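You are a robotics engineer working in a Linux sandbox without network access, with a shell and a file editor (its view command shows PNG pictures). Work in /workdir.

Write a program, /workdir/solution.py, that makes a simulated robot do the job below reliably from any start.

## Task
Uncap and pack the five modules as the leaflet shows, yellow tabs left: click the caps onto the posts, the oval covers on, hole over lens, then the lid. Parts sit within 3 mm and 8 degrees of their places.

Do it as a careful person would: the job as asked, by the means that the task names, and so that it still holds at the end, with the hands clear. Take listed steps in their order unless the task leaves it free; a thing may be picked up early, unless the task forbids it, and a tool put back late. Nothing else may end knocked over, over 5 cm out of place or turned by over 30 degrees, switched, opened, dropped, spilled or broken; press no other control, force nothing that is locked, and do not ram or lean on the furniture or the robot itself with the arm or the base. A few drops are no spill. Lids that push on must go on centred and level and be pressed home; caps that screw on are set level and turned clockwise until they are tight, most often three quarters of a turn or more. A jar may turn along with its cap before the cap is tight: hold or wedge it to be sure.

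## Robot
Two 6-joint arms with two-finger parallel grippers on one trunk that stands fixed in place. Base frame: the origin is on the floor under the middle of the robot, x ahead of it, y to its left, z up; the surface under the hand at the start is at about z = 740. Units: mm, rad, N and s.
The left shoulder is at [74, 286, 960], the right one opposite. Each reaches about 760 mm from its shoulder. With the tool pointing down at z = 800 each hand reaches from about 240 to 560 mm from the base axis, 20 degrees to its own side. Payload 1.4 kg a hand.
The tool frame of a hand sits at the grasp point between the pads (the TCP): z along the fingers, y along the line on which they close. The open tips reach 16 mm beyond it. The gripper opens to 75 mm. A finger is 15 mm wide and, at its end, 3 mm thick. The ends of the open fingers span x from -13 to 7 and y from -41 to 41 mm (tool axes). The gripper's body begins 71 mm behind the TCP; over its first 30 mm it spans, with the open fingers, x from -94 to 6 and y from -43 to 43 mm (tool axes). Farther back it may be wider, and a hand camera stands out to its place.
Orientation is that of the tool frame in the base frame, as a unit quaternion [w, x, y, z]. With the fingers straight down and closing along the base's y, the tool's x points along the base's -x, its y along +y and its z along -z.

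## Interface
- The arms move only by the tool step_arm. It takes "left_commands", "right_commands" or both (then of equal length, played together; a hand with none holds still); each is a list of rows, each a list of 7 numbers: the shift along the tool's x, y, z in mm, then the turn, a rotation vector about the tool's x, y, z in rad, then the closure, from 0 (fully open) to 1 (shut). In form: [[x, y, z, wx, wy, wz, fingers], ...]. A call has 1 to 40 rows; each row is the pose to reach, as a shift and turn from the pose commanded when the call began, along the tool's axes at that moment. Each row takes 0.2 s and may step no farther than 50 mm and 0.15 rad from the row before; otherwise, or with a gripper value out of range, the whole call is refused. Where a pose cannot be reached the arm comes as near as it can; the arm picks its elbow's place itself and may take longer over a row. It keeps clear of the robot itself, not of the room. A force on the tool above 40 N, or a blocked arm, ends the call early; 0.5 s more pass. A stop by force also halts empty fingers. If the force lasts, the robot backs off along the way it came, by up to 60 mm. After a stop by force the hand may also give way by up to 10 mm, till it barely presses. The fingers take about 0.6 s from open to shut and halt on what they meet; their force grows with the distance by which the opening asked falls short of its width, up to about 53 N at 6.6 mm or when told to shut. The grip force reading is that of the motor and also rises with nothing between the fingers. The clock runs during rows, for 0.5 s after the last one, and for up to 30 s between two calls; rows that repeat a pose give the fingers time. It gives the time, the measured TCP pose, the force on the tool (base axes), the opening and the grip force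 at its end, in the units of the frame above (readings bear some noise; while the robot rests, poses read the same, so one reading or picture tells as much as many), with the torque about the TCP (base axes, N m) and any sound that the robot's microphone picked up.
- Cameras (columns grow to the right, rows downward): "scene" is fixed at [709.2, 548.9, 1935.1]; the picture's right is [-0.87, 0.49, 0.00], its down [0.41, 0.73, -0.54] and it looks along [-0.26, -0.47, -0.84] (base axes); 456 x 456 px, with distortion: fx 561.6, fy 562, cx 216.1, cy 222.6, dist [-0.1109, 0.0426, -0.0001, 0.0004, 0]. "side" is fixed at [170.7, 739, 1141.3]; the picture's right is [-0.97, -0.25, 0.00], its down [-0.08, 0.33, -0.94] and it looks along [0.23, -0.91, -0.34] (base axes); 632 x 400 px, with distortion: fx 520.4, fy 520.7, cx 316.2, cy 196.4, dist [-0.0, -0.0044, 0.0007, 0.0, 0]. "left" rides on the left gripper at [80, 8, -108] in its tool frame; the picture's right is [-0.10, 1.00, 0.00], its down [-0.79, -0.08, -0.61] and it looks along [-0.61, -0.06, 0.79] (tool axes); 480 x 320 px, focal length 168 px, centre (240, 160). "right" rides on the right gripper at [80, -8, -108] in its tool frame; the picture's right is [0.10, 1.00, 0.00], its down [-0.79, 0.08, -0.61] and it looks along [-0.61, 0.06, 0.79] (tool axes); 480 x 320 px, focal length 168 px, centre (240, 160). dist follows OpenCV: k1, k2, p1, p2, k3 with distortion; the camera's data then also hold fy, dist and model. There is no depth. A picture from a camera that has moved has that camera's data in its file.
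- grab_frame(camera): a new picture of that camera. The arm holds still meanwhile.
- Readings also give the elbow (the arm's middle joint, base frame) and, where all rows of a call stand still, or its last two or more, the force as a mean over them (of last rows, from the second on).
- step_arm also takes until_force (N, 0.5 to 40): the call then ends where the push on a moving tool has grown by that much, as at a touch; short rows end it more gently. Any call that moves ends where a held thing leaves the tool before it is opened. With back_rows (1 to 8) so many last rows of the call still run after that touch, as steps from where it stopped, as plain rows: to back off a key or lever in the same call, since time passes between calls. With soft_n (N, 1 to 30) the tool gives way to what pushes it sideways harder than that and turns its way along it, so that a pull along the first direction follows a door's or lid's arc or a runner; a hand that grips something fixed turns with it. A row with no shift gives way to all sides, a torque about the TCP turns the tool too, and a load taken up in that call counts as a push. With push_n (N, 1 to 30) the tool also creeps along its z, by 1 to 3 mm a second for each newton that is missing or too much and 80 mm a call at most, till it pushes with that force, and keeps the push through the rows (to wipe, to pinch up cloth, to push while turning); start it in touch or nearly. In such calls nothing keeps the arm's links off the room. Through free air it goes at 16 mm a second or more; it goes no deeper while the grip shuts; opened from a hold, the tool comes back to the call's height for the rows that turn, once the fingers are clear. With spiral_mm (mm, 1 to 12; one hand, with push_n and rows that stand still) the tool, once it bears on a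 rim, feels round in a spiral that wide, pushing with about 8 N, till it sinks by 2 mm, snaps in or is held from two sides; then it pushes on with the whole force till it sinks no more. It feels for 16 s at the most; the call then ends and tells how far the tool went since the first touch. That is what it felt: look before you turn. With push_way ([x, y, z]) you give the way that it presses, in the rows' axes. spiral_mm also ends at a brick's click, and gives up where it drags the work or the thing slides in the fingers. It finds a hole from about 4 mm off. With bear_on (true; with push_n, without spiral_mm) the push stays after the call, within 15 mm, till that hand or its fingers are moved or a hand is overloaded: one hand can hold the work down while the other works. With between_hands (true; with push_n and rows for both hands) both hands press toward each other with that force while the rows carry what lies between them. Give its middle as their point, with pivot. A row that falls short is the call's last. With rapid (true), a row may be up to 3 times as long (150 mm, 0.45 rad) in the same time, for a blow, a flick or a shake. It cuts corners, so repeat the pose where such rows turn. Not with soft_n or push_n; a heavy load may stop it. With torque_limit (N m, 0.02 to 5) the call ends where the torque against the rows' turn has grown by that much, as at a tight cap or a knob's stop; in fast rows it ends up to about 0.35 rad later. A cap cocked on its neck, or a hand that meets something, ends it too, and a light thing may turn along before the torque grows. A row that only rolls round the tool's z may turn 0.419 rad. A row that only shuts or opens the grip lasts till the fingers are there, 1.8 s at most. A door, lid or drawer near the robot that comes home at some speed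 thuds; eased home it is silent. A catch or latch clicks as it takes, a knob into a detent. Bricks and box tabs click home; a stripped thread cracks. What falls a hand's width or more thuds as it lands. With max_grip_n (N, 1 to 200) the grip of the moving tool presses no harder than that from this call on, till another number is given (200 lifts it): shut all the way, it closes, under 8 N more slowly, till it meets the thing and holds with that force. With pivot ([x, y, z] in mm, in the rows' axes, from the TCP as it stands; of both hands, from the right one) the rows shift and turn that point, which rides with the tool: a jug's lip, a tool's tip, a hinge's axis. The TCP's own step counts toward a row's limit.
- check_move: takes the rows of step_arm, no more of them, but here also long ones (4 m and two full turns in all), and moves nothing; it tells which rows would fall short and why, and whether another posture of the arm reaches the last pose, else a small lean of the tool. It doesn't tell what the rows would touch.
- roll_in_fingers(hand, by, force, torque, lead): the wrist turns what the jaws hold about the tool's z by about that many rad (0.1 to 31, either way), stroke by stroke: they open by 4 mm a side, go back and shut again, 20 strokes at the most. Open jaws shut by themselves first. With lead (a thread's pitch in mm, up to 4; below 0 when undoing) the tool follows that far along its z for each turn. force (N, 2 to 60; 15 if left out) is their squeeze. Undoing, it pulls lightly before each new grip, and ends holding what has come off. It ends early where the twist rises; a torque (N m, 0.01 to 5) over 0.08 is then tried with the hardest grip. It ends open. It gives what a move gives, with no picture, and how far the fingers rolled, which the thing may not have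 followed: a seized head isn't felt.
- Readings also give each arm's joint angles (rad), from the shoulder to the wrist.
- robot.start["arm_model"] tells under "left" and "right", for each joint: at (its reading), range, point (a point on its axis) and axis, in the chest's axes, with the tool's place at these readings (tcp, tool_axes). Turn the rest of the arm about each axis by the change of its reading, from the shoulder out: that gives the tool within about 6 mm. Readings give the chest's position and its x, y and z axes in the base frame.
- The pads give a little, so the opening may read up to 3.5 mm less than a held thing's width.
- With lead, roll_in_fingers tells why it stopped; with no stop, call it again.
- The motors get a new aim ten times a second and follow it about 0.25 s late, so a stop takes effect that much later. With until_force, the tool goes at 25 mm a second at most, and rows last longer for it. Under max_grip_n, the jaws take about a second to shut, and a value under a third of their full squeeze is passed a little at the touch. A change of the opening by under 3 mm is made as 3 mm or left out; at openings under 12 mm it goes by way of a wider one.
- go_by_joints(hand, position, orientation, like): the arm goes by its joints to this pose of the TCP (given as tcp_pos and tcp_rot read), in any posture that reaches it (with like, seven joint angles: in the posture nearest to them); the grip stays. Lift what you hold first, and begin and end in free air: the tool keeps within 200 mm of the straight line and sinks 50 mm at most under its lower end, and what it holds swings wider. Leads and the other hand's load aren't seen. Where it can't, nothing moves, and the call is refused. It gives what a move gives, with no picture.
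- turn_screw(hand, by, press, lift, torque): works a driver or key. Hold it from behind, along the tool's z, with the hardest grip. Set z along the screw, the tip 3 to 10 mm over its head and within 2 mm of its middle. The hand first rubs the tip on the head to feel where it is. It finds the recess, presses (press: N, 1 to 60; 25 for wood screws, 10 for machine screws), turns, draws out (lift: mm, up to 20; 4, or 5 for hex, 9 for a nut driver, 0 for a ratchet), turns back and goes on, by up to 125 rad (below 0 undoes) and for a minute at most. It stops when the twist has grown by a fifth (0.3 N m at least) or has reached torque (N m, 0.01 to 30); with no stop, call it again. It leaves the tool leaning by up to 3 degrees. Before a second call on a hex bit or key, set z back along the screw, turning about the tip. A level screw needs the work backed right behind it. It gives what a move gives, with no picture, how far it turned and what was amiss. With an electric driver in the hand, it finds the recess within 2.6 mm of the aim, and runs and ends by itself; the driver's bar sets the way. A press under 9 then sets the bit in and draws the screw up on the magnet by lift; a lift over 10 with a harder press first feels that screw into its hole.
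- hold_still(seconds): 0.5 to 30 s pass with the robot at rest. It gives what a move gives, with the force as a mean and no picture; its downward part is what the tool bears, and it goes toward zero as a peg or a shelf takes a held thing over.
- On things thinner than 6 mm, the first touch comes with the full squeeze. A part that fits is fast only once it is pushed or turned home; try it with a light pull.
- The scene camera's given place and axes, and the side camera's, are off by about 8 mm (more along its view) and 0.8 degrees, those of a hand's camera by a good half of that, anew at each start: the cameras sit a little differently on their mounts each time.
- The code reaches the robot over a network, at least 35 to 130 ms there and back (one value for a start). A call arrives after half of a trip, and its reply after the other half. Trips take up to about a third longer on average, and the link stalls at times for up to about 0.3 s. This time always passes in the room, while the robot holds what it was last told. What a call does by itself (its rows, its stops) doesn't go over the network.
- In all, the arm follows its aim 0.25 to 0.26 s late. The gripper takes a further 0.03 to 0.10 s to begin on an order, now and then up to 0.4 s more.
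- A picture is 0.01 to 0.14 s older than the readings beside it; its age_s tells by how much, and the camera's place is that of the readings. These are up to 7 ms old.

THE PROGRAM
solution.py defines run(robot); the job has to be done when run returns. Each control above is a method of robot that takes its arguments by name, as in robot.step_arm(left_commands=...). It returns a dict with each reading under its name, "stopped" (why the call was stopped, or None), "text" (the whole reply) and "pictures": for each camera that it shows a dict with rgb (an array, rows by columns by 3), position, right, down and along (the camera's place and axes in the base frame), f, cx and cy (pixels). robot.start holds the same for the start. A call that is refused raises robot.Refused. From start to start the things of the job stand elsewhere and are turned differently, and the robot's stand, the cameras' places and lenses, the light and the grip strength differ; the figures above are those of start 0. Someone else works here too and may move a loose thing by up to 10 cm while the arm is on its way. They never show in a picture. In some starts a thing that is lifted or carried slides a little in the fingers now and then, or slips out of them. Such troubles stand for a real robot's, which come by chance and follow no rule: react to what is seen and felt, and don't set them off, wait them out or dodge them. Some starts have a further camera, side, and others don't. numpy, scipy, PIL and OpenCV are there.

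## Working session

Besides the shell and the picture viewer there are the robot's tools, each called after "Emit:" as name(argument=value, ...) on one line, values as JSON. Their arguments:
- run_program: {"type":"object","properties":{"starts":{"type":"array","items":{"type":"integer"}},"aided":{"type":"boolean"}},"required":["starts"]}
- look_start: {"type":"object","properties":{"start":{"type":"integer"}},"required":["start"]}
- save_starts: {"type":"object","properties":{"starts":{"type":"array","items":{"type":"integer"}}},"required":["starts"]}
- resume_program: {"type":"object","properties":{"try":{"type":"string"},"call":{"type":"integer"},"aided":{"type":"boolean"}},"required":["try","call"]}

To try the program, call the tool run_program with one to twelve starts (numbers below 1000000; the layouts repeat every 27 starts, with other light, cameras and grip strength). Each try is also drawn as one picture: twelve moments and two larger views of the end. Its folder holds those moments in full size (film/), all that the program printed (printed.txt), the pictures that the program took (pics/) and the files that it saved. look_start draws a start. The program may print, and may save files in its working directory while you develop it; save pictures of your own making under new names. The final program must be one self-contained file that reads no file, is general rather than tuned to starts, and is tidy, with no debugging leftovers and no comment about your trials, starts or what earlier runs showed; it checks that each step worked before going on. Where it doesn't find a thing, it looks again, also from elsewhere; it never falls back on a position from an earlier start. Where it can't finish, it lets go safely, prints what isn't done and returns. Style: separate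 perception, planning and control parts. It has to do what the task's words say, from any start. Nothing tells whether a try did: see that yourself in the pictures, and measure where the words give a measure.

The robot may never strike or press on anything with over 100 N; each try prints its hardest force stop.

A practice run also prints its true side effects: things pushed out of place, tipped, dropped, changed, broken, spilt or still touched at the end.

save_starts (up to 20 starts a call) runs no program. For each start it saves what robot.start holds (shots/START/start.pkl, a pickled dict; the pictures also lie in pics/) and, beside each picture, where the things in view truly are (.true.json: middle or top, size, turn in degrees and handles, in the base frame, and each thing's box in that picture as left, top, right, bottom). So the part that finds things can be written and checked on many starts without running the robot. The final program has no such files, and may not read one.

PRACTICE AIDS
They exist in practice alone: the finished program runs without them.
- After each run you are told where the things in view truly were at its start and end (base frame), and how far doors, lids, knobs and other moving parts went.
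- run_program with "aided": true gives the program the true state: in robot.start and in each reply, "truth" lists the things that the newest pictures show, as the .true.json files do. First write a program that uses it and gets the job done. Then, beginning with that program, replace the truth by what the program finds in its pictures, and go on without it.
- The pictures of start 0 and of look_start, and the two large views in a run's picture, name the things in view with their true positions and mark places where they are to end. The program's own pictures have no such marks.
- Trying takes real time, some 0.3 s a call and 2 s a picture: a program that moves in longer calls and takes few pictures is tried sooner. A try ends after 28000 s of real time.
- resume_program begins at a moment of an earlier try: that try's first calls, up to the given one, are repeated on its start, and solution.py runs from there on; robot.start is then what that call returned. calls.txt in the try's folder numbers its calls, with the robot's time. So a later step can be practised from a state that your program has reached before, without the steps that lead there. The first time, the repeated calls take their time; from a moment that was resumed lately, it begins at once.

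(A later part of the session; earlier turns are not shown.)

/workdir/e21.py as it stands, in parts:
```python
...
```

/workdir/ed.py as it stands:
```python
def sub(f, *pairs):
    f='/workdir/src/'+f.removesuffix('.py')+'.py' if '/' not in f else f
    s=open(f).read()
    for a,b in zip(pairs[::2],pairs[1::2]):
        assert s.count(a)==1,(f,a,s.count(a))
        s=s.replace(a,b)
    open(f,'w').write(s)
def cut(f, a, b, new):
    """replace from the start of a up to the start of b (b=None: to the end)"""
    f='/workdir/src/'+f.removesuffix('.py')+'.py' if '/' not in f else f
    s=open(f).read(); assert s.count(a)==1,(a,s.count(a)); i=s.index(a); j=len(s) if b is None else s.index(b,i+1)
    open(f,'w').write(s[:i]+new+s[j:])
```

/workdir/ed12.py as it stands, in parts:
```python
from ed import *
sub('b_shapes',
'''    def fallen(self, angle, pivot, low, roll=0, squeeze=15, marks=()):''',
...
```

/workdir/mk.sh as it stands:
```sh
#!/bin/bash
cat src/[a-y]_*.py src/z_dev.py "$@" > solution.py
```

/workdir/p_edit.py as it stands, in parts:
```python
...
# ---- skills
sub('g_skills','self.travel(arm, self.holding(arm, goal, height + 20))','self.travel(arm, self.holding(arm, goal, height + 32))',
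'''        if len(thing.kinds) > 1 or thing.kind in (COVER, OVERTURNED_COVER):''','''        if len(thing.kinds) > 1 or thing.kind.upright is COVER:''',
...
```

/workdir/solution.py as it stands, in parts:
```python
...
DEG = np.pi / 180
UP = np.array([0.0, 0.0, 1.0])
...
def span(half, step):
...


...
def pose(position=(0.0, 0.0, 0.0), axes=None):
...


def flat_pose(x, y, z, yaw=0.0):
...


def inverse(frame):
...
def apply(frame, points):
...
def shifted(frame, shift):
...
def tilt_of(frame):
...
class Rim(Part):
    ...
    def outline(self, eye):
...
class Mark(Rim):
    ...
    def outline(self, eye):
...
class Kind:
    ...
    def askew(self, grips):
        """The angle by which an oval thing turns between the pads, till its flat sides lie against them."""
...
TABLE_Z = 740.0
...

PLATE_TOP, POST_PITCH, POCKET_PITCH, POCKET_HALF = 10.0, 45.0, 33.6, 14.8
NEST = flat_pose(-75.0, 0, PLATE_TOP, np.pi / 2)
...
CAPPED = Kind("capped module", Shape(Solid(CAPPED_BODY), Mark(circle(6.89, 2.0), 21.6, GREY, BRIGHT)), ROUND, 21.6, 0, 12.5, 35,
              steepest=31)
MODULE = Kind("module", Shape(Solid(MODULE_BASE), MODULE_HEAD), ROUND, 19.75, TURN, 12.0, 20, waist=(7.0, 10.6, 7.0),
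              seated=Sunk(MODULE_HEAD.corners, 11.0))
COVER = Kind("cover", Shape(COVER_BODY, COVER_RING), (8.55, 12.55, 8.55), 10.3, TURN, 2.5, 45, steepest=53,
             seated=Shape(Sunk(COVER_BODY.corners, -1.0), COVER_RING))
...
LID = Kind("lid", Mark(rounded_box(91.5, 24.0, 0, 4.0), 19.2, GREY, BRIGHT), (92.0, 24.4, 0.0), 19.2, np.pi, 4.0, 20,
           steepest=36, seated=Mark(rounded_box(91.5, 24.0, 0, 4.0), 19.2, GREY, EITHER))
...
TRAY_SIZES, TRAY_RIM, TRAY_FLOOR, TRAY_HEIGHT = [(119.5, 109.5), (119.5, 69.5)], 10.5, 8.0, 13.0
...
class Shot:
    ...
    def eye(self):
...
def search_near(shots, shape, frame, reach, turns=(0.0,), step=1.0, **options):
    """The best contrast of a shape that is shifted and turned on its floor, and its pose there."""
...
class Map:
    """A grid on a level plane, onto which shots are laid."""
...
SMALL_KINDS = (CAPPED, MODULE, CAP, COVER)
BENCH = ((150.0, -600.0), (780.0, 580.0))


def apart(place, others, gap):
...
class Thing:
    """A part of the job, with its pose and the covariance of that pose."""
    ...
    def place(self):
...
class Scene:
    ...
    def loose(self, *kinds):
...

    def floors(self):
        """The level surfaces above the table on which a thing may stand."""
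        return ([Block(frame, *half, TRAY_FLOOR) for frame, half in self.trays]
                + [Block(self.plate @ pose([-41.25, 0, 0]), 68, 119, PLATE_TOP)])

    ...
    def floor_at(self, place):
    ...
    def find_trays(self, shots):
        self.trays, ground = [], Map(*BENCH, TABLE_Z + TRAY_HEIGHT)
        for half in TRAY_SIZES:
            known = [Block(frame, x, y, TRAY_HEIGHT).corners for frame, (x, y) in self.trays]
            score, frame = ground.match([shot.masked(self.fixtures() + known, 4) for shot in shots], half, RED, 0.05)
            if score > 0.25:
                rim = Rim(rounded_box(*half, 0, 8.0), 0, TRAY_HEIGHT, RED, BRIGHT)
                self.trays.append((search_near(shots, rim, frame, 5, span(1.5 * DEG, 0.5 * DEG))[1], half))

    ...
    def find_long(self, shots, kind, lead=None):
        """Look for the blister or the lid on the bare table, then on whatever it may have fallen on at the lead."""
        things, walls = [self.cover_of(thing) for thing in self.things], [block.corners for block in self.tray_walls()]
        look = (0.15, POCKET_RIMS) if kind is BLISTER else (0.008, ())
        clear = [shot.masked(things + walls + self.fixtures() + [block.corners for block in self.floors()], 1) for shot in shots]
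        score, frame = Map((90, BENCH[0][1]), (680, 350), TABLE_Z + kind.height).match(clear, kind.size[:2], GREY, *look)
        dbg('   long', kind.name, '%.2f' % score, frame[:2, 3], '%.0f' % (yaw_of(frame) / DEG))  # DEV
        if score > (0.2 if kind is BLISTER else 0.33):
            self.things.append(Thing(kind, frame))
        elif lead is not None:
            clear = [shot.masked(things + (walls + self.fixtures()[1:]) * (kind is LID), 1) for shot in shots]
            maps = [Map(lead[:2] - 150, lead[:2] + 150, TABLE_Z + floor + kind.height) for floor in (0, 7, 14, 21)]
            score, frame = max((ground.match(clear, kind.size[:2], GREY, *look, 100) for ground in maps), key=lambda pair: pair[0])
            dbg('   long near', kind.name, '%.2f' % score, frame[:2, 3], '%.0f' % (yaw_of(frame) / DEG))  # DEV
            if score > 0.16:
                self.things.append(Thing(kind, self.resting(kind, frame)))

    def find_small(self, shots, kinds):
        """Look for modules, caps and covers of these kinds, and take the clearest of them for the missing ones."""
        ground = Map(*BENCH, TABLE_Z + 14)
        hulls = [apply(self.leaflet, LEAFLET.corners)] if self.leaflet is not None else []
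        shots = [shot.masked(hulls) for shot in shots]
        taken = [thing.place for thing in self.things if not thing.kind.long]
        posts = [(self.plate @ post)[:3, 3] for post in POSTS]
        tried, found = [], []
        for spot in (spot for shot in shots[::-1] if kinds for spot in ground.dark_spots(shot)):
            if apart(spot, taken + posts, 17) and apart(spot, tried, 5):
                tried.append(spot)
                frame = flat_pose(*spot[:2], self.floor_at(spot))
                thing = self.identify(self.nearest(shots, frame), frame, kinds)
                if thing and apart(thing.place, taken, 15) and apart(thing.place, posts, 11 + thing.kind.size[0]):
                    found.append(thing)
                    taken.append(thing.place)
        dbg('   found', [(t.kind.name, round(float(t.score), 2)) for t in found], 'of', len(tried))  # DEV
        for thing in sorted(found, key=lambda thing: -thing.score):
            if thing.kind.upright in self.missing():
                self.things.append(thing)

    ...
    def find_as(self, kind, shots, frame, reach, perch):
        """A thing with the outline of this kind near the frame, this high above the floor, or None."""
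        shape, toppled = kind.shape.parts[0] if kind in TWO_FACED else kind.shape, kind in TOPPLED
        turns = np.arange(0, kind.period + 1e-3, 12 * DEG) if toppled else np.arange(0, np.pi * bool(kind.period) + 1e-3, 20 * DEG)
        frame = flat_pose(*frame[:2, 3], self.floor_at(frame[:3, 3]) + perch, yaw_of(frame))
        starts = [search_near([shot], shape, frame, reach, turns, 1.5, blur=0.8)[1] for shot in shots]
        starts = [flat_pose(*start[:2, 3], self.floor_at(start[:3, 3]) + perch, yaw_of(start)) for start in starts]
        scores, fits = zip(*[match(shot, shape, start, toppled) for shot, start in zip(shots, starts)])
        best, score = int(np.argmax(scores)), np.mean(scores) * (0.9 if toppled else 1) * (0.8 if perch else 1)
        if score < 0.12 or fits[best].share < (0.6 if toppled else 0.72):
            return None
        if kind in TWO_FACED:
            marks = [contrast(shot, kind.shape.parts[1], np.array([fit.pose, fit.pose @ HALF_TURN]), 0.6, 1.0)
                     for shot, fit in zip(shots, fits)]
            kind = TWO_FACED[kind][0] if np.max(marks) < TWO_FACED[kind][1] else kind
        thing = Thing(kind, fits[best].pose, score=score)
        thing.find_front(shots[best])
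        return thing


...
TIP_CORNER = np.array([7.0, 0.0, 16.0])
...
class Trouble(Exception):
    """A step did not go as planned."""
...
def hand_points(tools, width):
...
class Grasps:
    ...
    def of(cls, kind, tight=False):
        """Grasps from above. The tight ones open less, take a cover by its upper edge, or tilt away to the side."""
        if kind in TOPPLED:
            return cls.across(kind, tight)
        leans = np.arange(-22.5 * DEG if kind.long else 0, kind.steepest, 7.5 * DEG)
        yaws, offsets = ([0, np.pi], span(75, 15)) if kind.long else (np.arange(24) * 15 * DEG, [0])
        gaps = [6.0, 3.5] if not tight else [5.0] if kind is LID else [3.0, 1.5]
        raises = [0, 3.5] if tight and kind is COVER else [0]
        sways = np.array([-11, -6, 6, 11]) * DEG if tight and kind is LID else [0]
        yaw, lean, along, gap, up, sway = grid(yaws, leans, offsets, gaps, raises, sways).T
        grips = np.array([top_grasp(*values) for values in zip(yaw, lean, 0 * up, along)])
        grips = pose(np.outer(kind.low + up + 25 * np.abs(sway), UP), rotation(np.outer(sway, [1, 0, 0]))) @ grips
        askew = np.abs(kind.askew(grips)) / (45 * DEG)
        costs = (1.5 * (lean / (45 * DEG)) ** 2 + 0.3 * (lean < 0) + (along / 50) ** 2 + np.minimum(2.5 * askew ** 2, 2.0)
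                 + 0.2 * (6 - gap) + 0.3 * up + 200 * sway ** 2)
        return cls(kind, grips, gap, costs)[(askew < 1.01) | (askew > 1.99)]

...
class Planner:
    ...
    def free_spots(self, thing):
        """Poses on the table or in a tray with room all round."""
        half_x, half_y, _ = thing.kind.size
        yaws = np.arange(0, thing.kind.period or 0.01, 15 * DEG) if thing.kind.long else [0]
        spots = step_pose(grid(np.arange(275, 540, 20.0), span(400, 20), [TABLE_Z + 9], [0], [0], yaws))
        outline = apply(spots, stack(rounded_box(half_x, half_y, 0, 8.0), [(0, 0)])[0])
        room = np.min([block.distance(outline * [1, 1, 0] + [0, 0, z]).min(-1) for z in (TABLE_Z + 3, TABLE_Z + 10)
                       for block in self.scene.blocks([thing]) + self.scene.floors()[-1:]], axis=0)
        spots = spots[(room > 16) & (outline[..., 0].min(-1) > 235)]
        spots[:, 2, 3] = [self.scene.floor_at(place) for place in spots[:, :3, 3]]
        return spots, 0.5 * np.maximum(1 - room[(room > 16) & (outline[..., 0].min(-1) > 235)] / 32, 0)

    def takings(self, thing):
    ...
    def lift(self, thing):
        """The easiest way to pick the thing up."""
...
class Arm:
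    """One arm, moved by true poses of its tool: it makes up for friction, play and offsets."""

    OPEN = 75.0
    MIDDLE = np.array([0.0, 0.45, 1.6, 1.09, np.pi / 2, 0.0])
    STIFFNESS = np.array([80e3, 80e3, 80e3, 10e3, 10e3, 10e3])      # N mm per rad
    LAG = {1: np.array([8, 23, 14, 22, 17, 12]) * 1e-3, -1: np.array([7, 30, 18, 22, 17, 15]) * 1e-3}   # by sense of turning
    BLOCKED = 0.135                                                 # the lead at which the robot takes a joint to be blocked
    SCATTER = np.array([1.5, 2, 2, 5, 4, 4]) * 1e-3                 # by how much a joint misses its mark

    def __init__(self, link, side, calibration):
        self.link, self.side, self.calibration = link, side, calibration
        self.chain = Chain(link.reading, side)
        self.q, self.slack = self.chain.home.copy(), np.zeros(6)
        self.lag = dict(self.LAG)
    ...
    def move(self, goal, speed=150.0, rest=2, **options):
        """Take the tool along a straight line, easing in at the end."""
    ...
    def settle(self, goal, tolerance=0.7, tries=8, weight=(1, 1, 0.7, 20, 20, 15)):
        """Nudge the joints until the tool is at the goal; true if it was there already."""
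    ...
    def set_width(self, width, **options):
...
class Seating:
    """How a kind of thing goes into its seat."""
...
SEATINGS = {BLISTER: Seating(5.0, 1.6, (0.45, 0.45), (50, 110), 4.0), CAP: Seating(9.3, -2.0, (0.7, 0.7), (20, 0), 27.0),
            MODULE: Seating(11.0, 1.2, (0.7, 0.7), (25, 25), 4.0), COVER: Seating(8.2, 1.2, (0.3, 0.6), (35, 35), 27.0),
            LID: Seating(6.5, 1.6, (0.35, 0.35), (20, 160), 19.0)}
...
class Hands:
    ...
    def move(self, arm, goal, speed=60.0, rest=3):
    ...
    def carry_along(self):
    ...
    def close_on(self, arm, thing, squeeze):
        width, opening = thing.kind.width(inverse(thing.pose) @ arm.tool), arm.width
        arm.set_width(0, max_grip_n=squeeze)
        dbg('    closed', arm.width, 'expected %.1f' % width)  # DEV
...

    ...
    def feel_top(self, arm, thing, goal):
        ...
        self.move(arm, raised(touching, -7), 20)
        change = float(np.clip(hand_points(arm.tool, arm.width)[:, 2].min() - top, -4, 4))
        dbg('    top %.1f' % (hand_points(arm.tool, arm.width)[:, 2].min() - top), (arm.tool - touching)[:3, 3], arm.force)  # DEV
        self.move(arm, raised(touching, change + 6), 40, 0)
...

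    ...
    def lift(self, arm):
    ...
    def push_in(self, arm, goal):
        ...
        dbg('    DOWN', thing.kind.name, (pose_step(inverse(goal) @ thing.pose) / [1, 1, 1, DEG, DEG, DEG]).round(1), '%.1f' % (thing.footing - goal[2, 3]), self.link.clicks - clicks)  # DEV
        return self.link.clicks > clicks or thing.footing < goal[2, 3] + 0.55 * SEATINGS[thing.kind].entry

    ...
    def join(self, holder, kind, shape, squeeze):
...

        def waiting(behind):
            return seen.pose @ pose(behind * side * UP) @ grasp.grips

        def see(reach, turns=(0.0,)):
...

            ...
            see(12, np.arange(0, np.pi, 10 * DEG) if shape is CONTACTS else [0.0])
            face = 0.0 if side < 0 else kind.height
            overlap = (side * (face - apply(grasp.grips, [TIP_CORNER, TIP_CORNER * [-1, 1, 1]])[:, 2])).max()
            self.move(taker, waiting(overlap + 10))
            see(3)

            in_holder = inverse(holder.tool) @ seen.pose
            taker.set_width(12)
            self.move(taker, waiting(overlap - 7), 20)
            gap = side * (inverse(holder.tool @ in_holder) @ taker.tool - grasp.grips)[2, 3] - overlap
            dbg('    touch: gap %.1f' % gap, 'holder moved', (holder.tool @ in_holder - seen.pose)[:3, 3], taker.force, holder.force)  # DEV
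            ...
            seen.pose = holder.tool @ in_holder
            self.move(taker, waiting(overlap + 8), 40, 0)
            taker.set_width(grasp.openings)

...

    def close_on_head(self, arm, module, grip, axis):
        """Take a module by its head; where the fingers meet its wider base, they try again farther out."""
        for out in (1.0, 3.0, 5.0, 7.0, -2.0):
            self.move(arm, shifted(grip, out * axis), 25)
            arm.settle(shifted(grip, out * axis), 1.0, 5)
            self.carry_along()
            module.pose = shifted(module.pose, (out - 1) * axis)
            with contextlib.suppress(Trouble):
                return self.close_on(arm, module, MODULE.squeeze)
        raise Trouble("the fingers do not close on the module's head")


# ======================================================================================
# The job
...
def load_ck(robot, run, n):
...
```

```bash
cd /workdir && cat > ed13.py <<'EOF'
from ed import *
sub('b_shapes','''PLATE_TOP, POST_PITCH,''','''BENCH = np.array([(-275.0, -500.0), (330.0, 520.0)])    # the clear part of the table, from the plate that is fixed on it
PLATE_TOP, POST_PITCH,''')
sub('d_scene','''BENCH = ((150.0, -600.0), (780.0, 580.0))
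''','''WITHIN_SIGHT = ((150.0, -600.0), (820.0, 580.0))
''',
'''Map(*BENCH, TABLE_Z + TRAY_HEIGHT)''','''Map(*WITHIN_SIGHT, TABLE_Z + TRAY_HEIGHT)''',
'''Map((90, BENCH[0][1]), (680, 350)''','''Map((90, -600), (680, 350)''',
'''Map(*BENCH, TABLE_Z + 14)''','''Map(*WITHIN_SIGHT, TABLE_Z + 14)''',
'''            if apart(spot, taken + posts, 17) and apart(spot, tried, 5):''','''            if self.on_bench(spot, -25) and apart(spot, taken + posts, 17) and apart(spot, tried, 5):''',
'''    def floors(self):''','''    def on_bench(self, points, margin):
        local = apply(inverse(self.plate), points)[..., :2]
        return ((local > BENCH[0] + margin) & (local < BENCH[1] - margin)).all(-1)

    def floors(self):''',
'''        starts = [search_near([shot], shape, frame, reach, turns, 1.5, blur=0.8)[1] for shot in shots]
''','''        if toppled:
            frame, reach, turns = search_near(shots[:1], shape, frame, reach, turns, 1.5, blur=0.8)[1], 4.5, span(12 * DEG, 12 * DEG)
        starts = [search_near([shot], shape, frame, reach, turns, 1.5, blur=0.8)[1] for shot in shots]
''')
sub('e_plan','''        spots = spots[(room > 16) & (outline[..., 0].min(-1) > 235)]
        spots[:, 2, 3] = [self.scene.floor_at(place) for place in spots[:, :3, 3]]
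        return spots, 0.5 * np.maximum(1 - room[(room > 16) & (outline[..., 0].min(-1) > 235)] / 32, 0)
''','''        free = (room > 16) & (outline[..., 0].min(-1) > 235) & self.scene.on_bench(outline, 40).all(-1)
        spots = spots[free]
        spots[:, 2, 3] = [self.scene.floor_at(place) for place in spots[:, :3, 3]]
        return spots, 0.5 * np.maximum(1 - room[free] / 32, 0)
''',
'''        askew = np.abs(kind.askew(grips)) / (45 * DEG)
        costs = (1.5 * (lean / (45 * DEG)) ** 2 + 0.3 * (lean < 0) + (along / 50) ** 2 + np.minimum(2.5 * askew ** 2, 2.0)
                 + 0.2 * (6 - gap) + 0.3 * up + 200 * sway ** 2)
''','''        askew, slant = np.abs(kind.askew(grips)) / (45 * DEG), (lean / (45 * DEG)) ** 2
        twist = np.where(askew > 1.5, 2.0, (2.5 + 3 * slant) * askew ** 2)      # a thing that turns may roll off the pads' corners
        costs = 1.5 * slant + 0.3 * (lean < 0) + (along / 50) ** 2 + twist + 0.2 * (6 - gap) + 0.3 * up + 200 * sway ** 2
''')
sub('g_skills',
'''COVER: Seating(8.2, 1.2,''','''COVER: Seating(8.2, 0.4,''',
'''goal[2, 3] + 0.55 * SEATINGS''','''goal[2, 3] + 0.45 * SEATINGS''',
'''        width, opening = thing.kind.width(inverse(thing.pose) @ arm.tool), arm.width
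''','''        grip = inverse(thing.pose) @ arm.tool
        width, opening = thing.kind.width(grip), arm.width
        if thing.kind is COVER and abs(thing.kind.askew(grip)) > 10 * DEG:      # a hard squeeze could shoot it away as it turns
            arm.set_width(0, max_grip_n=5)
''',
'''        change = float(np.clip(hand_points(arm.tool, arm.width)[:, 2].min() - top, -4, 4))
''','''        change = float(np.clip(hand_points(arm.tool, arm.width)[:, 2].min() + Arm.GIVE - top, -4, 4))
''',
'''        def waiting(behind):
            return seen.pose @ pose(behind * side * UP) @ grasp.grips
''','''        def waiting(behind, aside=0.0):
            return seen.pose @ pose(behind * side * UP + aside) @ grasp.grips
''',
'''            face = 0.0 if side < 0 else kind.height
            overlap = (side * (face - apply(grasp.grips, [TIP_CORNER, TIP_CORNER * [-1, 1, 1]])[:, 2])).max()
            self.move(taker, waiting(overlap + 10))
            see(3)

            in_holder = inverse(holder.tool) @ seen.pose
            taker.set_width(12)
            self.move(taker, waiting(overlap - 7), 20)
''','''            corner = min(apply(grasp.grips, [TIP_CORNER, TIP_CORNER * [-1, 1, 1]]), key=lambda corner: side * corner[2])
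            overlap, centred = side * ((0.0 if side < 0 else kind.height) - corner[2]), corner * [-1, -1, 0]
            self.move(taker, waiting(overlap + 10, centred))
            see(3)

            in_holder = inverse(holder.tool) @ seen.pose
            taker.set_width(12)
            self.move(taker, waiting(overlap - 7, centred), 20)
''',
'''waiting(overlap + 8), 40, 0)''','''waiting(overlap + 8, centred), 40, 0)''')
cut('g_skills','    def close_on_head(',None,'''    def close_on_head(self, arm, module, grip, axis):
        """Take a module by its head; where the fingers meet its wider base, they try again farther out."""
        for out in (1.0, 3.0, 5.0, 7.0, 9.0, -2.0):
            self.move(arm, shifted(grip, out * axis), 25)
            arm.settle(shifted(grip, out * axis), 1.0, 5)
            self.carry_along()
            with contextlib.suppress(Trouble):
                self.close_on(arm, module, MODULE.squeeze)
                height = CAPPED.low + 0.5 if out == 1 else MODULE.low    # that of the tips: after a miss they are just above the base
                arm.load_pose = arm.load_pose @ pose((apply(inverse(arm.load_pose), TIP_CORNER)[2] - height) * UP)
                return
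        raise Trouble("the fingers do not close on the module's head")
''')
sub('f_arm','''    SCATTER = np''','''    GIVE = 1.2                                                      # how far the readings run on at a light touch
    SCATTER = np''')
EOF
python ed13.py && ./mk.sh e21.py && cat > x8.py <<'EOF'
import sys,os; os.chdir('/tmp'); sys.path.insert(0,'/workdir')
from solution import *
import time
job,v=load_ck(None,'055_start565',1066)
t=job.scene.loose(COVER); t=max(t,key=lambda t:t.place[0]); print(t.place)
for yaw in range(0,180,15):
    t.pose=flat_pose(715,-389,740,yaw*DEG+.1)
    p=job.planner.lift(t); g=p.grasp
    print(yaw,'%.1f'%p.cost, g and ('lean %.0f askew %.0f'%(180-tilt_of(g.grips)/DEG, COVER.askew(g.grips)/DEG)))
job,v=load_ck(None,'055_start575',313)
for k in (MODULE,LID): s=job.planner.free_spots(Thing(k,np.eye(4)))[0]; print(len(s), s[:,:2,3].min(0), s[:,:2,3].max(0))
EOF
python x8.py
```

```text
[ 708.71 -386.2   740.46]
0 3.5 lean 45 askew -90
15 3.5 lean 45 askew -90
30 2.7 lean 45 askew 15
45 2.1 lean 45 askew 0
60 1.5 lean 45 askew 0
75 1.5 lean 45 askew 0
90 1.5 lean 45 askew 0
105 1.5 lean 45 askew 0
120 2.1 lean 45 askew -15
135 3.9 lean 45 askew -30
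150 3.5 lean 45 askew 90
165 3.5 lean 45 askew 90
118 [ 355. -360.] [535. 400.]
9 [ 415. -280.] [ 435. -160.]
```

```bash
cd /workdir && cat mk.sh && cat e21.py && wc -l src/*.py && ls runs | tail -12
```

```text
#!/bin/bash
cat src/[a-y]_*.py src/z_dev.py "$@" > solution.py
import traceback, os
def only(job, kind, n=1):
    for _ in range(12):
        if not (job.free_seats(kind) or job.unfastened(kind)) or n == 0: return
        try: job.advance(kind); checkpoint(job)
        except Trouble as t: n -= 1; job.recover(t)
def guarded(f):
    try: f()
    except Exception: dbg(traceback.format_exc()); print('EXC', traceback.format_exc()[-200:])
    finally: save_log()
def run(robot):
    job = Job(robot); start = int(os.getcwd().split('start')[-1].split('_')[0])
    def body():
        job.prepare(); checkpoint(job)
        if 270 <= start < 540: only(job, BLISTER, 3); only(job, LID, 1)
        else: job.work()
        job.finish(); print('calls', _logged.n, 'cpu %.0f' % time.process_time())
    guarded(body)
   202 src/a_geometry.py
   346 src/b_shapes.py
   387 src/c_vision.py
   359 src/d_scene.py
   459 src/e_plan.py
   341 src/f_arm.py
   593 src/g_skills.py
   344 src/h_job.py
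    63 src/z_dev.py
  3094 total
054_start1083
054_start1085
054_start1089
054_start1097
055_start564
055_start565
055_start566
055_start567
055_start568
055_start569
055_start575
055_start579
```

```bash
cd /workdir && ./mk.sh e21.py && python -c "import solution" && cp -r src src_bak10
```

```text
(no output)
```

Emit:
run_program(starts=[580,587,590,592,602,604,594,595], aided=true)

```text
start 580: the program ran to its end; ended at 2179 s after 1316 calls; force stops 0; side effects: none; picture: runs/056_start580/film.png
truly, at the start (base frame, mm): blister strip middle [403.0, -258.0, 746.0], turned -91.0 degrees; sample module middle [522.0, 357.0, 758.0], turned -81.0 degrees; sample module middle [473.0, 264.0, 758.0], turned -176.0 degrees; sample module middle [443.0, 336.0, 758.0], turned -6.0 degrees; sample module middle [412.0, 409.0, 758.0], turned -136.0 degrees; sample module middle [362.0, 315.0, 758.0], turned 44.0 degrees; round transport cap middle [522.0, 357.0, 765.0], turned -81.0 degrees; oval face cover middle [615.0, -92.0, 745.0], turned -72.0 degrees; round transport cap middle [473.0, 264.0, 765.0], turned -176.0 degrees; oval face cover middle [474.0, -254.0, 753.0], turned 131.0 degrees; round transport cap middle [443.0, 336.0, 765.0], turned -6.0 degrees; oval face cover middle [639.0, -142.0, 745.0], turned 67.0 degrees; round transport cap middle [412.0, 409.0, 765.0], turned -136.0 degrees; oval face cover middle [483.0, -316.0, 753.0], turned -112.0 degrees; round transport cap middle [362.0, 315.0, 765.0], turned 44.0 degrees; oval face cover middle [698.0, -151.0, 745.0], turned 3.0 degrees
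truly, at the end (base frame, mm): blister strip middle [446.0, 30.0, 756.0], turned -90.0 degrees; sample module middle [445.0, 98.0, 761.0], turned -90.0 degrees; sample module middle [444.0, -4.0, 761.0], turned -86.0 degrees; sample module middle [444.0, -38.0, 761.0], turned -90.0 degrees; sample module middle [444.0, 64.0, 761.0], turned -91.0 degrees; sample module middle [444.0, 31.0, 761.0], turned -91.0 degrees; round transport cap middle [520.0, 30.0, 767.0], turned -51.0 degrees; oval face cover middle [445.0, 31.0, 768.0], turned -89.0 degrees; round transport cap middle [520.0, -15.0, 767.0], turned -97.0 degrees; oval face cover middle [445.0, 98.0, 768.0], turned -90.0 degrees; round transport cap middle [520.0, 120.0, 767.0], turned 50.0 degrees; oval face cover middle [445.0, 64.0, 768.0], turned -89.0 degrees; round transport cap middle [520.0, 75.0, 767.0], turned -59.0 degrees; oval face cover middle [445.0, -38.0, 768.0], turned -89.0 degrees; round transport cap middle [520.0, -60.0, 767.0], turned 64.0 degrees; oval face cover middle [445.0, -4.0, 768.0], turned -87.0 degrees
All five modules are packed.
calls 1316 cpu 142

start 587: the program ran to its end; ended at 3689 s after 2305 calls; force stops 0; side effects: none; picture: runs/056_start587/film.png
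truly, at the start (base frame, mm): blister strip middle [349.0, -250.0, 746.0], turned -89.0 degrees; sample module middle [490.0, 384.0, 758.0], turned -67.0 degrees; sample module middle [465.0, 282.0, 758.0], turned -162.0 degrees; sample module middle [419.0, 345.0, 758.0], turned 8.0 degrees; sample module middle [371.0, 408.0, 758.0], turned -122.0 degrees; sample module middle [345.0, 304.0, 758.0], turned 58.0 degrees; round transport cap middle [490.0, 384.0, 765.0], turned -67.0 degrees; oval face cover middle [601.0, -119.0, 745.0], turned 50.0 degrees; round transport cap middle [465.0, 282.0, 765.0], turned -162.0 degrees; oval face cover middle [528.0, -101.0, 745.0], turned 43.0 degrees; round transport cap middle [419.0, 345.0, 765.0], turned 8.0 degrees; oval face cover middle [477.0, -283.0, 753.0], turned -142.0 degrees; round transport cap middle [371.0, 408.0, 765.0], turned -122.0 degrees; oval face cover middle [420.0, -318.0, 753.0], turned 137.0 degrees; round transport cap middle [345.0, 304.0, 765.0], turned 58.0 degrees; oval face cover middle [710.0, -252.0, 745.0], turned -9.0 degrees
truly, at the end (base frame, mm): blister strip middle [396.0, 31.0, 756.0], turned -90.0 degrees; sample module middle [396.0, 32.0, 761.0], turned -87.0 degrees; sample module middle [396.0, -35.0, 761.0], turned -91.0 degrees; sample module middle [396.0, 99.0, 761.0], turned -89.0 degrees; sample module middle [396.0, 66.0, 761.0], turned -86.0 degrees; sample module middle [397.0, -2.0, 761.0], turned -89.0 degrees; round transport cap middle [470.0, 30.0, 767.0], turned 109.0 degrees; oval face cover middle [396.0, 99.0, 768.0], turned -88.0 degrees; round transport cap middle [470.0, 120.0, 767.0], turned 88.0 degrees; oval face cover middle [397.0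, -2.0, 768.0], turned -90.0 degrees; round transport cap middle [470.0, -60.0, 767.0], turned 46.0 degrees; oval face cover middle [396.0, -35.0, 768.0], turned -90.0 degrees; round transport cap middle [470.0, -15.0, 767.0], turned 60.0 degrees; oval face cover middle [396.0, 66.0, 768.0], turned -86.0 degrees; round transport cap middle [470.0, 75.0, 767.0], turned 119.0 degrees; oval face cover middle [396.0, 32.0, 768.0], turned -87.0 degrees
Not done: the lid on the blister
calls 2305 cpu 348

start 590: the program ran to its end; ended at 2797 s after 2005 calls; force stops 0; side effects: none; picture: runs/056_start590/film.png
truly, at the start (base frame, mm): blister strip middle [352.0, -263.0, 746.0], turned 80.0 degrees; sample module middle [449.0, 385.0, 758.0], turned -32.0 degrees; sample module middle [487.0, 287.0, 758.0], turned -127.0 degrees; sample module middle [413.0, 312.0, 758.0], turned 43.0 degrees; sample module middle [337.0, 336.0, 758.0], turned -87.0 degrees; sample module middle [376.0, 236.0, 758.0], turned 93.0 degrees; round transport cap middle [449.0, 385.0, 765.0], turned -32.0 degrees; oval face cover middle [528.0, -212.0, 753.0], turned -172.0 degrees; round transport cap middle [487.0, 287.0, 765.0], turned -127.0 degrees; oval face cover middle [460.0, -224.0, 753.0], turned -105.0 degrees; round transport cap middle [413.0, 312.0, 765.0], turned 43.0 degrees; oval face cover middle [635.0, -237.0, 745.0], turned 152.0 degrees; round transport cap middle [337.0, 336.0, 765.0], turned -87.0 degrees; oval face cover middle [364.0, -401.0, 745.0], turned 151.0 degrees; round transport cap middle [376.0, 236.0, 765.0], turned 93.0 degrees; oval face cover middle [661.0, -358.0, 745.0], turned 124.0 degrees
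truly, at the end (base frame, mm): blister strip middle [396.0, 30.0, 756.0], turned 90.0 degrees; sample module middle [395.0, 29.0, 761.0], turned -89.0 degrees; sample module middle [395.0, 65.0, 761.0], turned -83.0 degrees; sample module middle [394.0, -5.0, 761.0], turned -88.0 degrees; sample module middle [396.0, -37.0, 761.0], turned -89.0 degrees; sample module middle [394.0, 97.0, 761.0], turned -93.0 degrees; round transport cap middle [470.0, -15.0, 767.0], turned -175.0 degrees; oval face cover middle [394.0, 97.0, 768.0], turned -92.0 degrees; round transport cap middle [470.0, 120.0, 767.0], turned -81.0 degrees; oval face cover middle [396.0, -37.0, 768.0], turned -90.0 degrees; round transport cap middle [470.0, 30.0, 767.0], turned -88.0 degrees; oval face cover middle [395.0, 65.0, 768.0], turned -83.0 degrees; round transport cap middle [470.0, 75.0, 767.0], turned -19.0 degrees; oval face cover middle [395.0, -5.0, 768.0], turned -90.0 degrees; round transport cap middle [470.0, -60.0, 767.0], turned -150.0 degrees; oval face cover middle [395.0, 29.0, 768.0], turned -89.0 degrees
All five modules are packed.
calls 1991 cpu 188

start 592: the program ran to its end; ended at 2177 s after 1241 calls; force stops 0; side effects: none; picture: runs/056_start592/film.png
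truly, at the start (base frame, mm): blister strip middle [358.0, -377.0, 746.0], turned 93.0 degrees; sample module middle [441.0, 274.0, 758.0], turned -49.0 degrees; sample module middle [449.0, 169.0, 758.0], turned -144.0 degrees; sample module middle [385.0, 215.0, 758.0], turned 26.0 degrees; sample module middle [320.0, 260.0, 758.0], turned -104.0 degrees; sample module middle [328.0, 153.0, 758.0], turned 76.0 degrees; round transport cap middle [441.0, 274.0, 765.0], turned -49.0 degrees; oval face cover middle [461.0, -321.0, 753.0], turned -65.0 degrees; round transport cap middle [449.0, 169.0, 765.0], turned -144.0 degrees; oval face cover middle [584.0, -323.0, 745.0], turned 23.0 degrees; round transport cap middle [385.0, 215.0, 765.0], turned 26.0 degrees; oval face cover middle [715.0, -389.0, 745.0], turned -169.0 degrees; round transport cap middle [320.0, 260.0, 765.0], turned -104.0 degrees; oval face cover middle [487.0, -451.0, 753.0], turned 152.0 degrees; round transport cap middle [328.0, 153.0, 765.0], turned 76.0 degrees; oval face cover middle [676.0, -457.0, 745.0], turned -16.0 degrees
truly, at the end (base frame, mm): blister strip middle [395.0, -120.0, 756.0], turned -90.0 degrees; sample module middle [394.0, -186.0, 761.0], turned -88.0 degrees; sample module middle [394.0, -53.0, 761.0], turned -90.0 degrees; sample module middle [394.0, -154.0, 761.0], turned -91.0 degrees; sample module middle [394.0, -87.0, 761.0], turned -93.0 degrees; sample module middle [394.0, -120.0, 761.0], turned -89.0 degrees; round transport cap middle [470.0, -75.0, 767.0], turned -91.0 degrees; oval face cover middle [394.0, -154.0, 768.0], turned -91.0 degrees; round transport cap middle [470.0, -30.0, 767.0], turned -61.0 degrees; oval face cover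 middle [394.0, -120.0, 768.0], turned -91.0 degrees; round transport cap middle [470.0, -120.0, 767.0], turned -89.0 degrees; oval face cover middle [394.0, -53.0, 768.0], turned -92.0 degrees; round transport cap middle [470.0, -210.0, 767.0], turned 124.0 degrees; oval face cover middle [394.0, -186.0, 768.0], turned -86.0 degrees; round transport cap middle [470.0, -165.0, 767.0], turned -166.0 degrees; oval face cover middle [394.0, -87.0, 768.0], turned -94.0 degrees
All five modules are packed.
calls 1241 cpu 204

start 602: the program ran to its end; ended at 2479 s after 1454 calls; force stops 1, the hardest at 40 N; side effects: none; picture: runs/056_start602/film.png
truly, at the start (base frame, mm): blister strip middle [430.0, -126.0, 746.0], turned 87.0 degrees; sample module middle [545.0, 411.0, 758.0], turned -55.0 degrees; sample module middle [542.0, 306.0, 758.0], turned -150.0 degrees; sample module middle [483.0, 357.0, 758.0], turned 20.0 degrees; sample module middle [423.0, 409.0, 758.0], turned -110.0 degrees; sample module middle [420.0, 302.0, 758.0], turned 70.0 degrees; round transport cap middle [545.0, 411.0, 765.0], turned -55.0 degrees; oval face cover middle [704.0, -36.0, 745.0], turned 79.0 degrees; round transport cap middle [542.0, 306.0, 765.0], turned -150.0 degrees; oval face cover middle [548.0, -216.0, 753.0], turned -3.0 degrees; round transport cap middle [483.0, 357.0, 765.0], turned 20.0 degrees; oval face cover middle [668.0, -91.0, 745.0], turned 96.0 degrees; round transport cap middle [423.0, 409.0, 765.0], turned -110.0 degrees; oval face cover middle [580.0, -262.0, 753.0], turned 25.0 degrees; round transport cap middle [420.0, 302.0, 765.0], turned 70.0 degrees; oval face cover middle [595.0, -303.0, 753.0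], turned -87.0 degrees
truly, at the end (base frame, mm): blister strip middle [458.0, 78.0, 757.0], turned 90.0 degrees; sample module middle [494.0, 47.0, 760.0], turned -94.0 degrees; sample module middle [497.0, 79.0, 760.0], turned -89.0 degrees; sample module middle [495.0, 113.0, 760.0], turned -91.0 degrees; sample module middle [497.0, 12.0, 760.0], turned -90.0 degrees; sample module middle [497.0, 144.0, 760.0], turned -92.0 degrees; round transport cap middle [570.0, -10.0, 767.0], turned 132.0 degrees; oval face cover middle [704.0, -36.0, 745.0], turned 79.0 degrees; round transport cap middle [570.0, 80.0, 767.0], turned -178.0 degrees; oval face cover middle [497.0, 144.0, 766.0], turned -92.0 degrees; round transport cap middle [570.0, 35.0, 767.0], turned -112.0 degrees; oval face cover middle [497.0, 80.0, 766.0], turned -89.0 degrees; round transport cap middle [570.0, 125.0, 767.0], turned 118.0 degrees; oval face cover middle [413.0, 59.0, 745.0], turned 161.0 degrees; round transport cap middle [570.0, 170.0, 767.0], turned 156.0 degrees; oval face cover middle [497.0, 12.0, 766.0], turned -90.0 degrees
Not done: 2 covers on the modules, the lid on the blister
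calls 1453 cpu 207

start 604: the program ran to its end; ended at 2005 s after 1185 calls; force stops 0; side effects: none; picture: runs/056_start604/film.png
truly, at the start (base frame, mm): blister strip middle [334.0, -212.0, 746.0], turned 1.0 degrees; sample module middle [520.0, 300.0, 758.0], turned -62.0 degrees; sample module middle [503.0, 196.0, 758.0], turned -157.0 degrees; sample module middle [452.0, 255.0, 758.0], turned 13.0 degrees; sample module middle [398.0, 314.0, 758.0], turned -117.0 degrees; sample module middle [381.0, 208.0, 758.0], turned 63.0 degrees; round transport cap middle [520.0, 300.0, 765.0], turned -62.0 degrees; oval face cover middle [723.0, -276.0, 745.0], turned 77.0 degrees; round transport cap middle [503.0, 196.0, 765.0], turned -157.0 degrees; oval face cover middle [515.0, -329.0, 753.0], turned -107.0 degrees; round transport cap middle [452.0, 255.0, 765.0], turned 13.0 degrees; oval face cover middle [554.0, -366.0, 753.0], turned 73.0 degrees; round transport cap middle [398.0, 314.0, 765.0], turned -117.0 degrees; oval face cover middle [444.0, -413.0, 745.0], turned -126.0 degrees; round transport cap middle [381.0, 208.0, 765.0], turned 63.0 degrees; oval face cover middle [528.0, -531.0, 745.0], turned -95.0 degrees
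truly, at the end (base frame, mm): blister strip middle [445.0, -70.0, 756.0], turned 90.0 degrees; sample module middle [444.0, -3.0, 761.0], turned -90.0 degrees; sample module middle [445.0, -37.0, 761.0], turned -88.0 degrees; sample module middle [444.0, -104.0, 761.0], turned -92.0 degrees; sample module middle [445.0, -70.0, 761.0], turned -90.0 degrees; sample module middle [444.0, -138.0, 761.0], turned -91.0 degrees; round transport cap middle [520.0, 20.0, 767.0], turned -150.0 degrees; oval face cover middle [444.0, -3.0, 768.0], turned -89.0 degrees; round transport cap middle [520.0, -25.0, 767.0], turned 139.0 degrees; oval face cover middle [444.0, -104.0, 768.0], turned -90.0 degrees; round transport cap middle [520.0, -115.0, 767.0], turned -47.0 degrees; oval face cover middle [444.0, -138.0, 768.0], turned -90.0 degrees; round transport cap middle [520.0, -70.0, 767.0], turned 119.0 degrees; oval face cover middle [445.0, -37.0, 768.0], turned -90.0 degrees; round transport cap middle [520.0, -160.0, 767.0], turned -46.0 degrees; oval face cover middle [445.0, -70.0, 768.0], turned -90.0 degrees
All five modules are packed.
calls 1185 cpu 152

start 594: the program ran to its end; ended at 2192 s after 1266 calls; force stops 0; side effects: none; picture: runs/056_start594/film.png
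truly, at the start (base frame, mm): blister strip middle [306.0, -141.0, 746.0], turned -94.0 degrees; sample module middle [430.0, 254.0, 758.0], turned -49.0 degrees; sample module middle [436.0, 149.0, 758.0], turned -144.0 degrees; sample module middle [373.0, 195.0, 758.0], turned 26.0 degrees; sample module middle [308.0, 241.0, 758.0], turned -104.0 degrees; sample module middle [315.0, 134.0, 758.0], turned 76.0 degrees; round transport cap middle [430.0, 254.0, 765.0], turned -49.0 degrees; oval face cover middle [667.0, -348.0, 745.0], turned 122.0 degrees; round transport cap middle [436.0, 149.0, 765.0], turned -144.0 degrees; oval face cover middle [463.0, -329.0, 753.0], turned 175.0 degrees; round transport cap middle [373.0, 195.0, 765.0], turned 26.0 degrees; oval face cover middle [510.0, -434.0, 753.0], turned 150.0 degrees; round transport cap middle [308.0, 241.0, 765.0], turned -104.0 degrees; oval face cover middle [389.0, -461.0, 745.0], turned 115.0 degrees; round transport cap middle [315.0, 134.0, 765.0], turned 76.0 degrees; oval face cover middle [472.0, -480.0, 753.0], turned -41.0 degrees
truly, at the end (base frame, mm): blister strip middle [395.0, -119.0, 756.0], turned -90.0 degrees; sample module middle [395.0, -52.0, 761.0], turned -87.0 degrees; sample module middle [394.0, -121.0, 761.0], turned -89.0 degrees; sample module middle [394.0, -187.0, 761.0], turned -92.0 degrees; sample module middle [394.0, -86.0, 761.0], turned -89.0 degrees; sample module middle [394.0, -154.0, 761.0], turned -92.0 degrees; round transport cap middle [470.0, -210.0, 767.0], turned 25.0 degrees; oval face cover middle [395.0, -52.0, 768.0], turned -88.0 degrees; round transport cap middle [470.0, -165.0, 767.0], turned -124.0 degrees; oval face cover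 middle [394.0, -154.0, 768.0], turned -92.0 degrees; round transport cap middle [470.0, -30.0, 767.0], turned 78.0 degrees; oval face cover middle [395.0, -86.0, 768.0], turned -89.0 degrees; round transport cap middle [470.0, -120.0, 767.0], turned -74.0 degrees; oval face cover middle [394.0, -121.0, 768.0], turned -89.0 degrees; round transport cap middle [470.0, -75.0, 767.0], turned 51.0 degrees; oval face cover middle [394.0, -187.0, 768.0], turned -90.0 degrees
All five modules are packed.
calls 1266 cpu 185

start 595: the program ran to its end; ended at 2201 s after 1292 calls; force stops 0; side effects: none; picture: runs/056_start595/film.png
truly, at the start (base frame, mm): blister strip middle [355.0, -409.0, 746.0], turned -92.0 degrees; sample module middle [396.0, 211.0, 758.0], turned -52.0 degrees; sample module middle [397.0, 106.0, 758.0], turned -147.0 degrees; sample module middle [337.0, 155.0, 758.0], turned 23.0 degrees; sample module middle [274.0, 204.0, 758.0], turned -107.0 degrees; sample module middle [275.0, 97.0, 758.0], turned 73.0 degrees; round transport cap middle [396.0, 211.0, 765.0], turned -52.0 degrees; oval face cover middle [470.0, -269.0, 745.0], turned 114.0 degrees; round transport cap middle [397.0, 106.0, 765.0], turned -147.0 degrees; oval face cover middle [449.0, -337.0, 753.0], turned 119.0 degrees; round transport cap middle [337.0, 155.0, 765.0], turned 23.0 degrees; oval face cover middle [496.0, -380.0, 753.0], turned 165.0 degrees; round transport cap middle [274.0, 204.0, 765.0], turned -107.0 degrees; oval face cover middle [430.0, -404.0, 753.0], turned -1.0 degrees; round transport cap middle [275.0, 97.0, 765.0], turned 73.0 degrees; oval face cover middle [692.0, -410.0, 745.0], turned 45.0 degrees
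truly, at the end (base frame, mm): blister strip middle [395.0, -119.0, 756.0], turned 90.0 degrees; sample module middle [393.0, -188.0, 761.0], turned -97.0 degrees; sample module middle [393.0, -154.0, 761.0], turned -92.0 degrees; sample module middle [393.0, -86.0, 761.0], turned -90.0 degrees; sample module middle [393.0, -121.0, 761.0], turned -100.0 degrees; sample module middle [393.0, -52.0, 761.0], turned -94.0 degrees; round transport cap middle [470.0, -75.0, 767.0], turned -60.0 degrees; oval face cover middle [393.0, -188.0, 768.0], turned -95.0 degrees; round transport cap middle [470.0, -165.0, 767.0], turned -167.0 degrees; oval face cover middle [393.0, -86.0, 768.0], turned -90.0 degrees; round transport cap middle [470.0, -120.0, 767.0], turned 31.0 degrees; oval face cover middle [393.0, -121.0, 768.0], turned -97.0 degrees; round transport cap middle [470.0, -210.0, 767.0], turned -119.0 degrees; oval face cover middle [393.0, -154.0, 768.0], turned -91.0 degrees; round transport cap middle [470.0, -30.0, 767.0], turned 148.0 degrees; oval face cover middle [393.0, -52.0, 768.0], turned -90.0 degrees
All five modules are packed.
calls 1292 cpu 173
```

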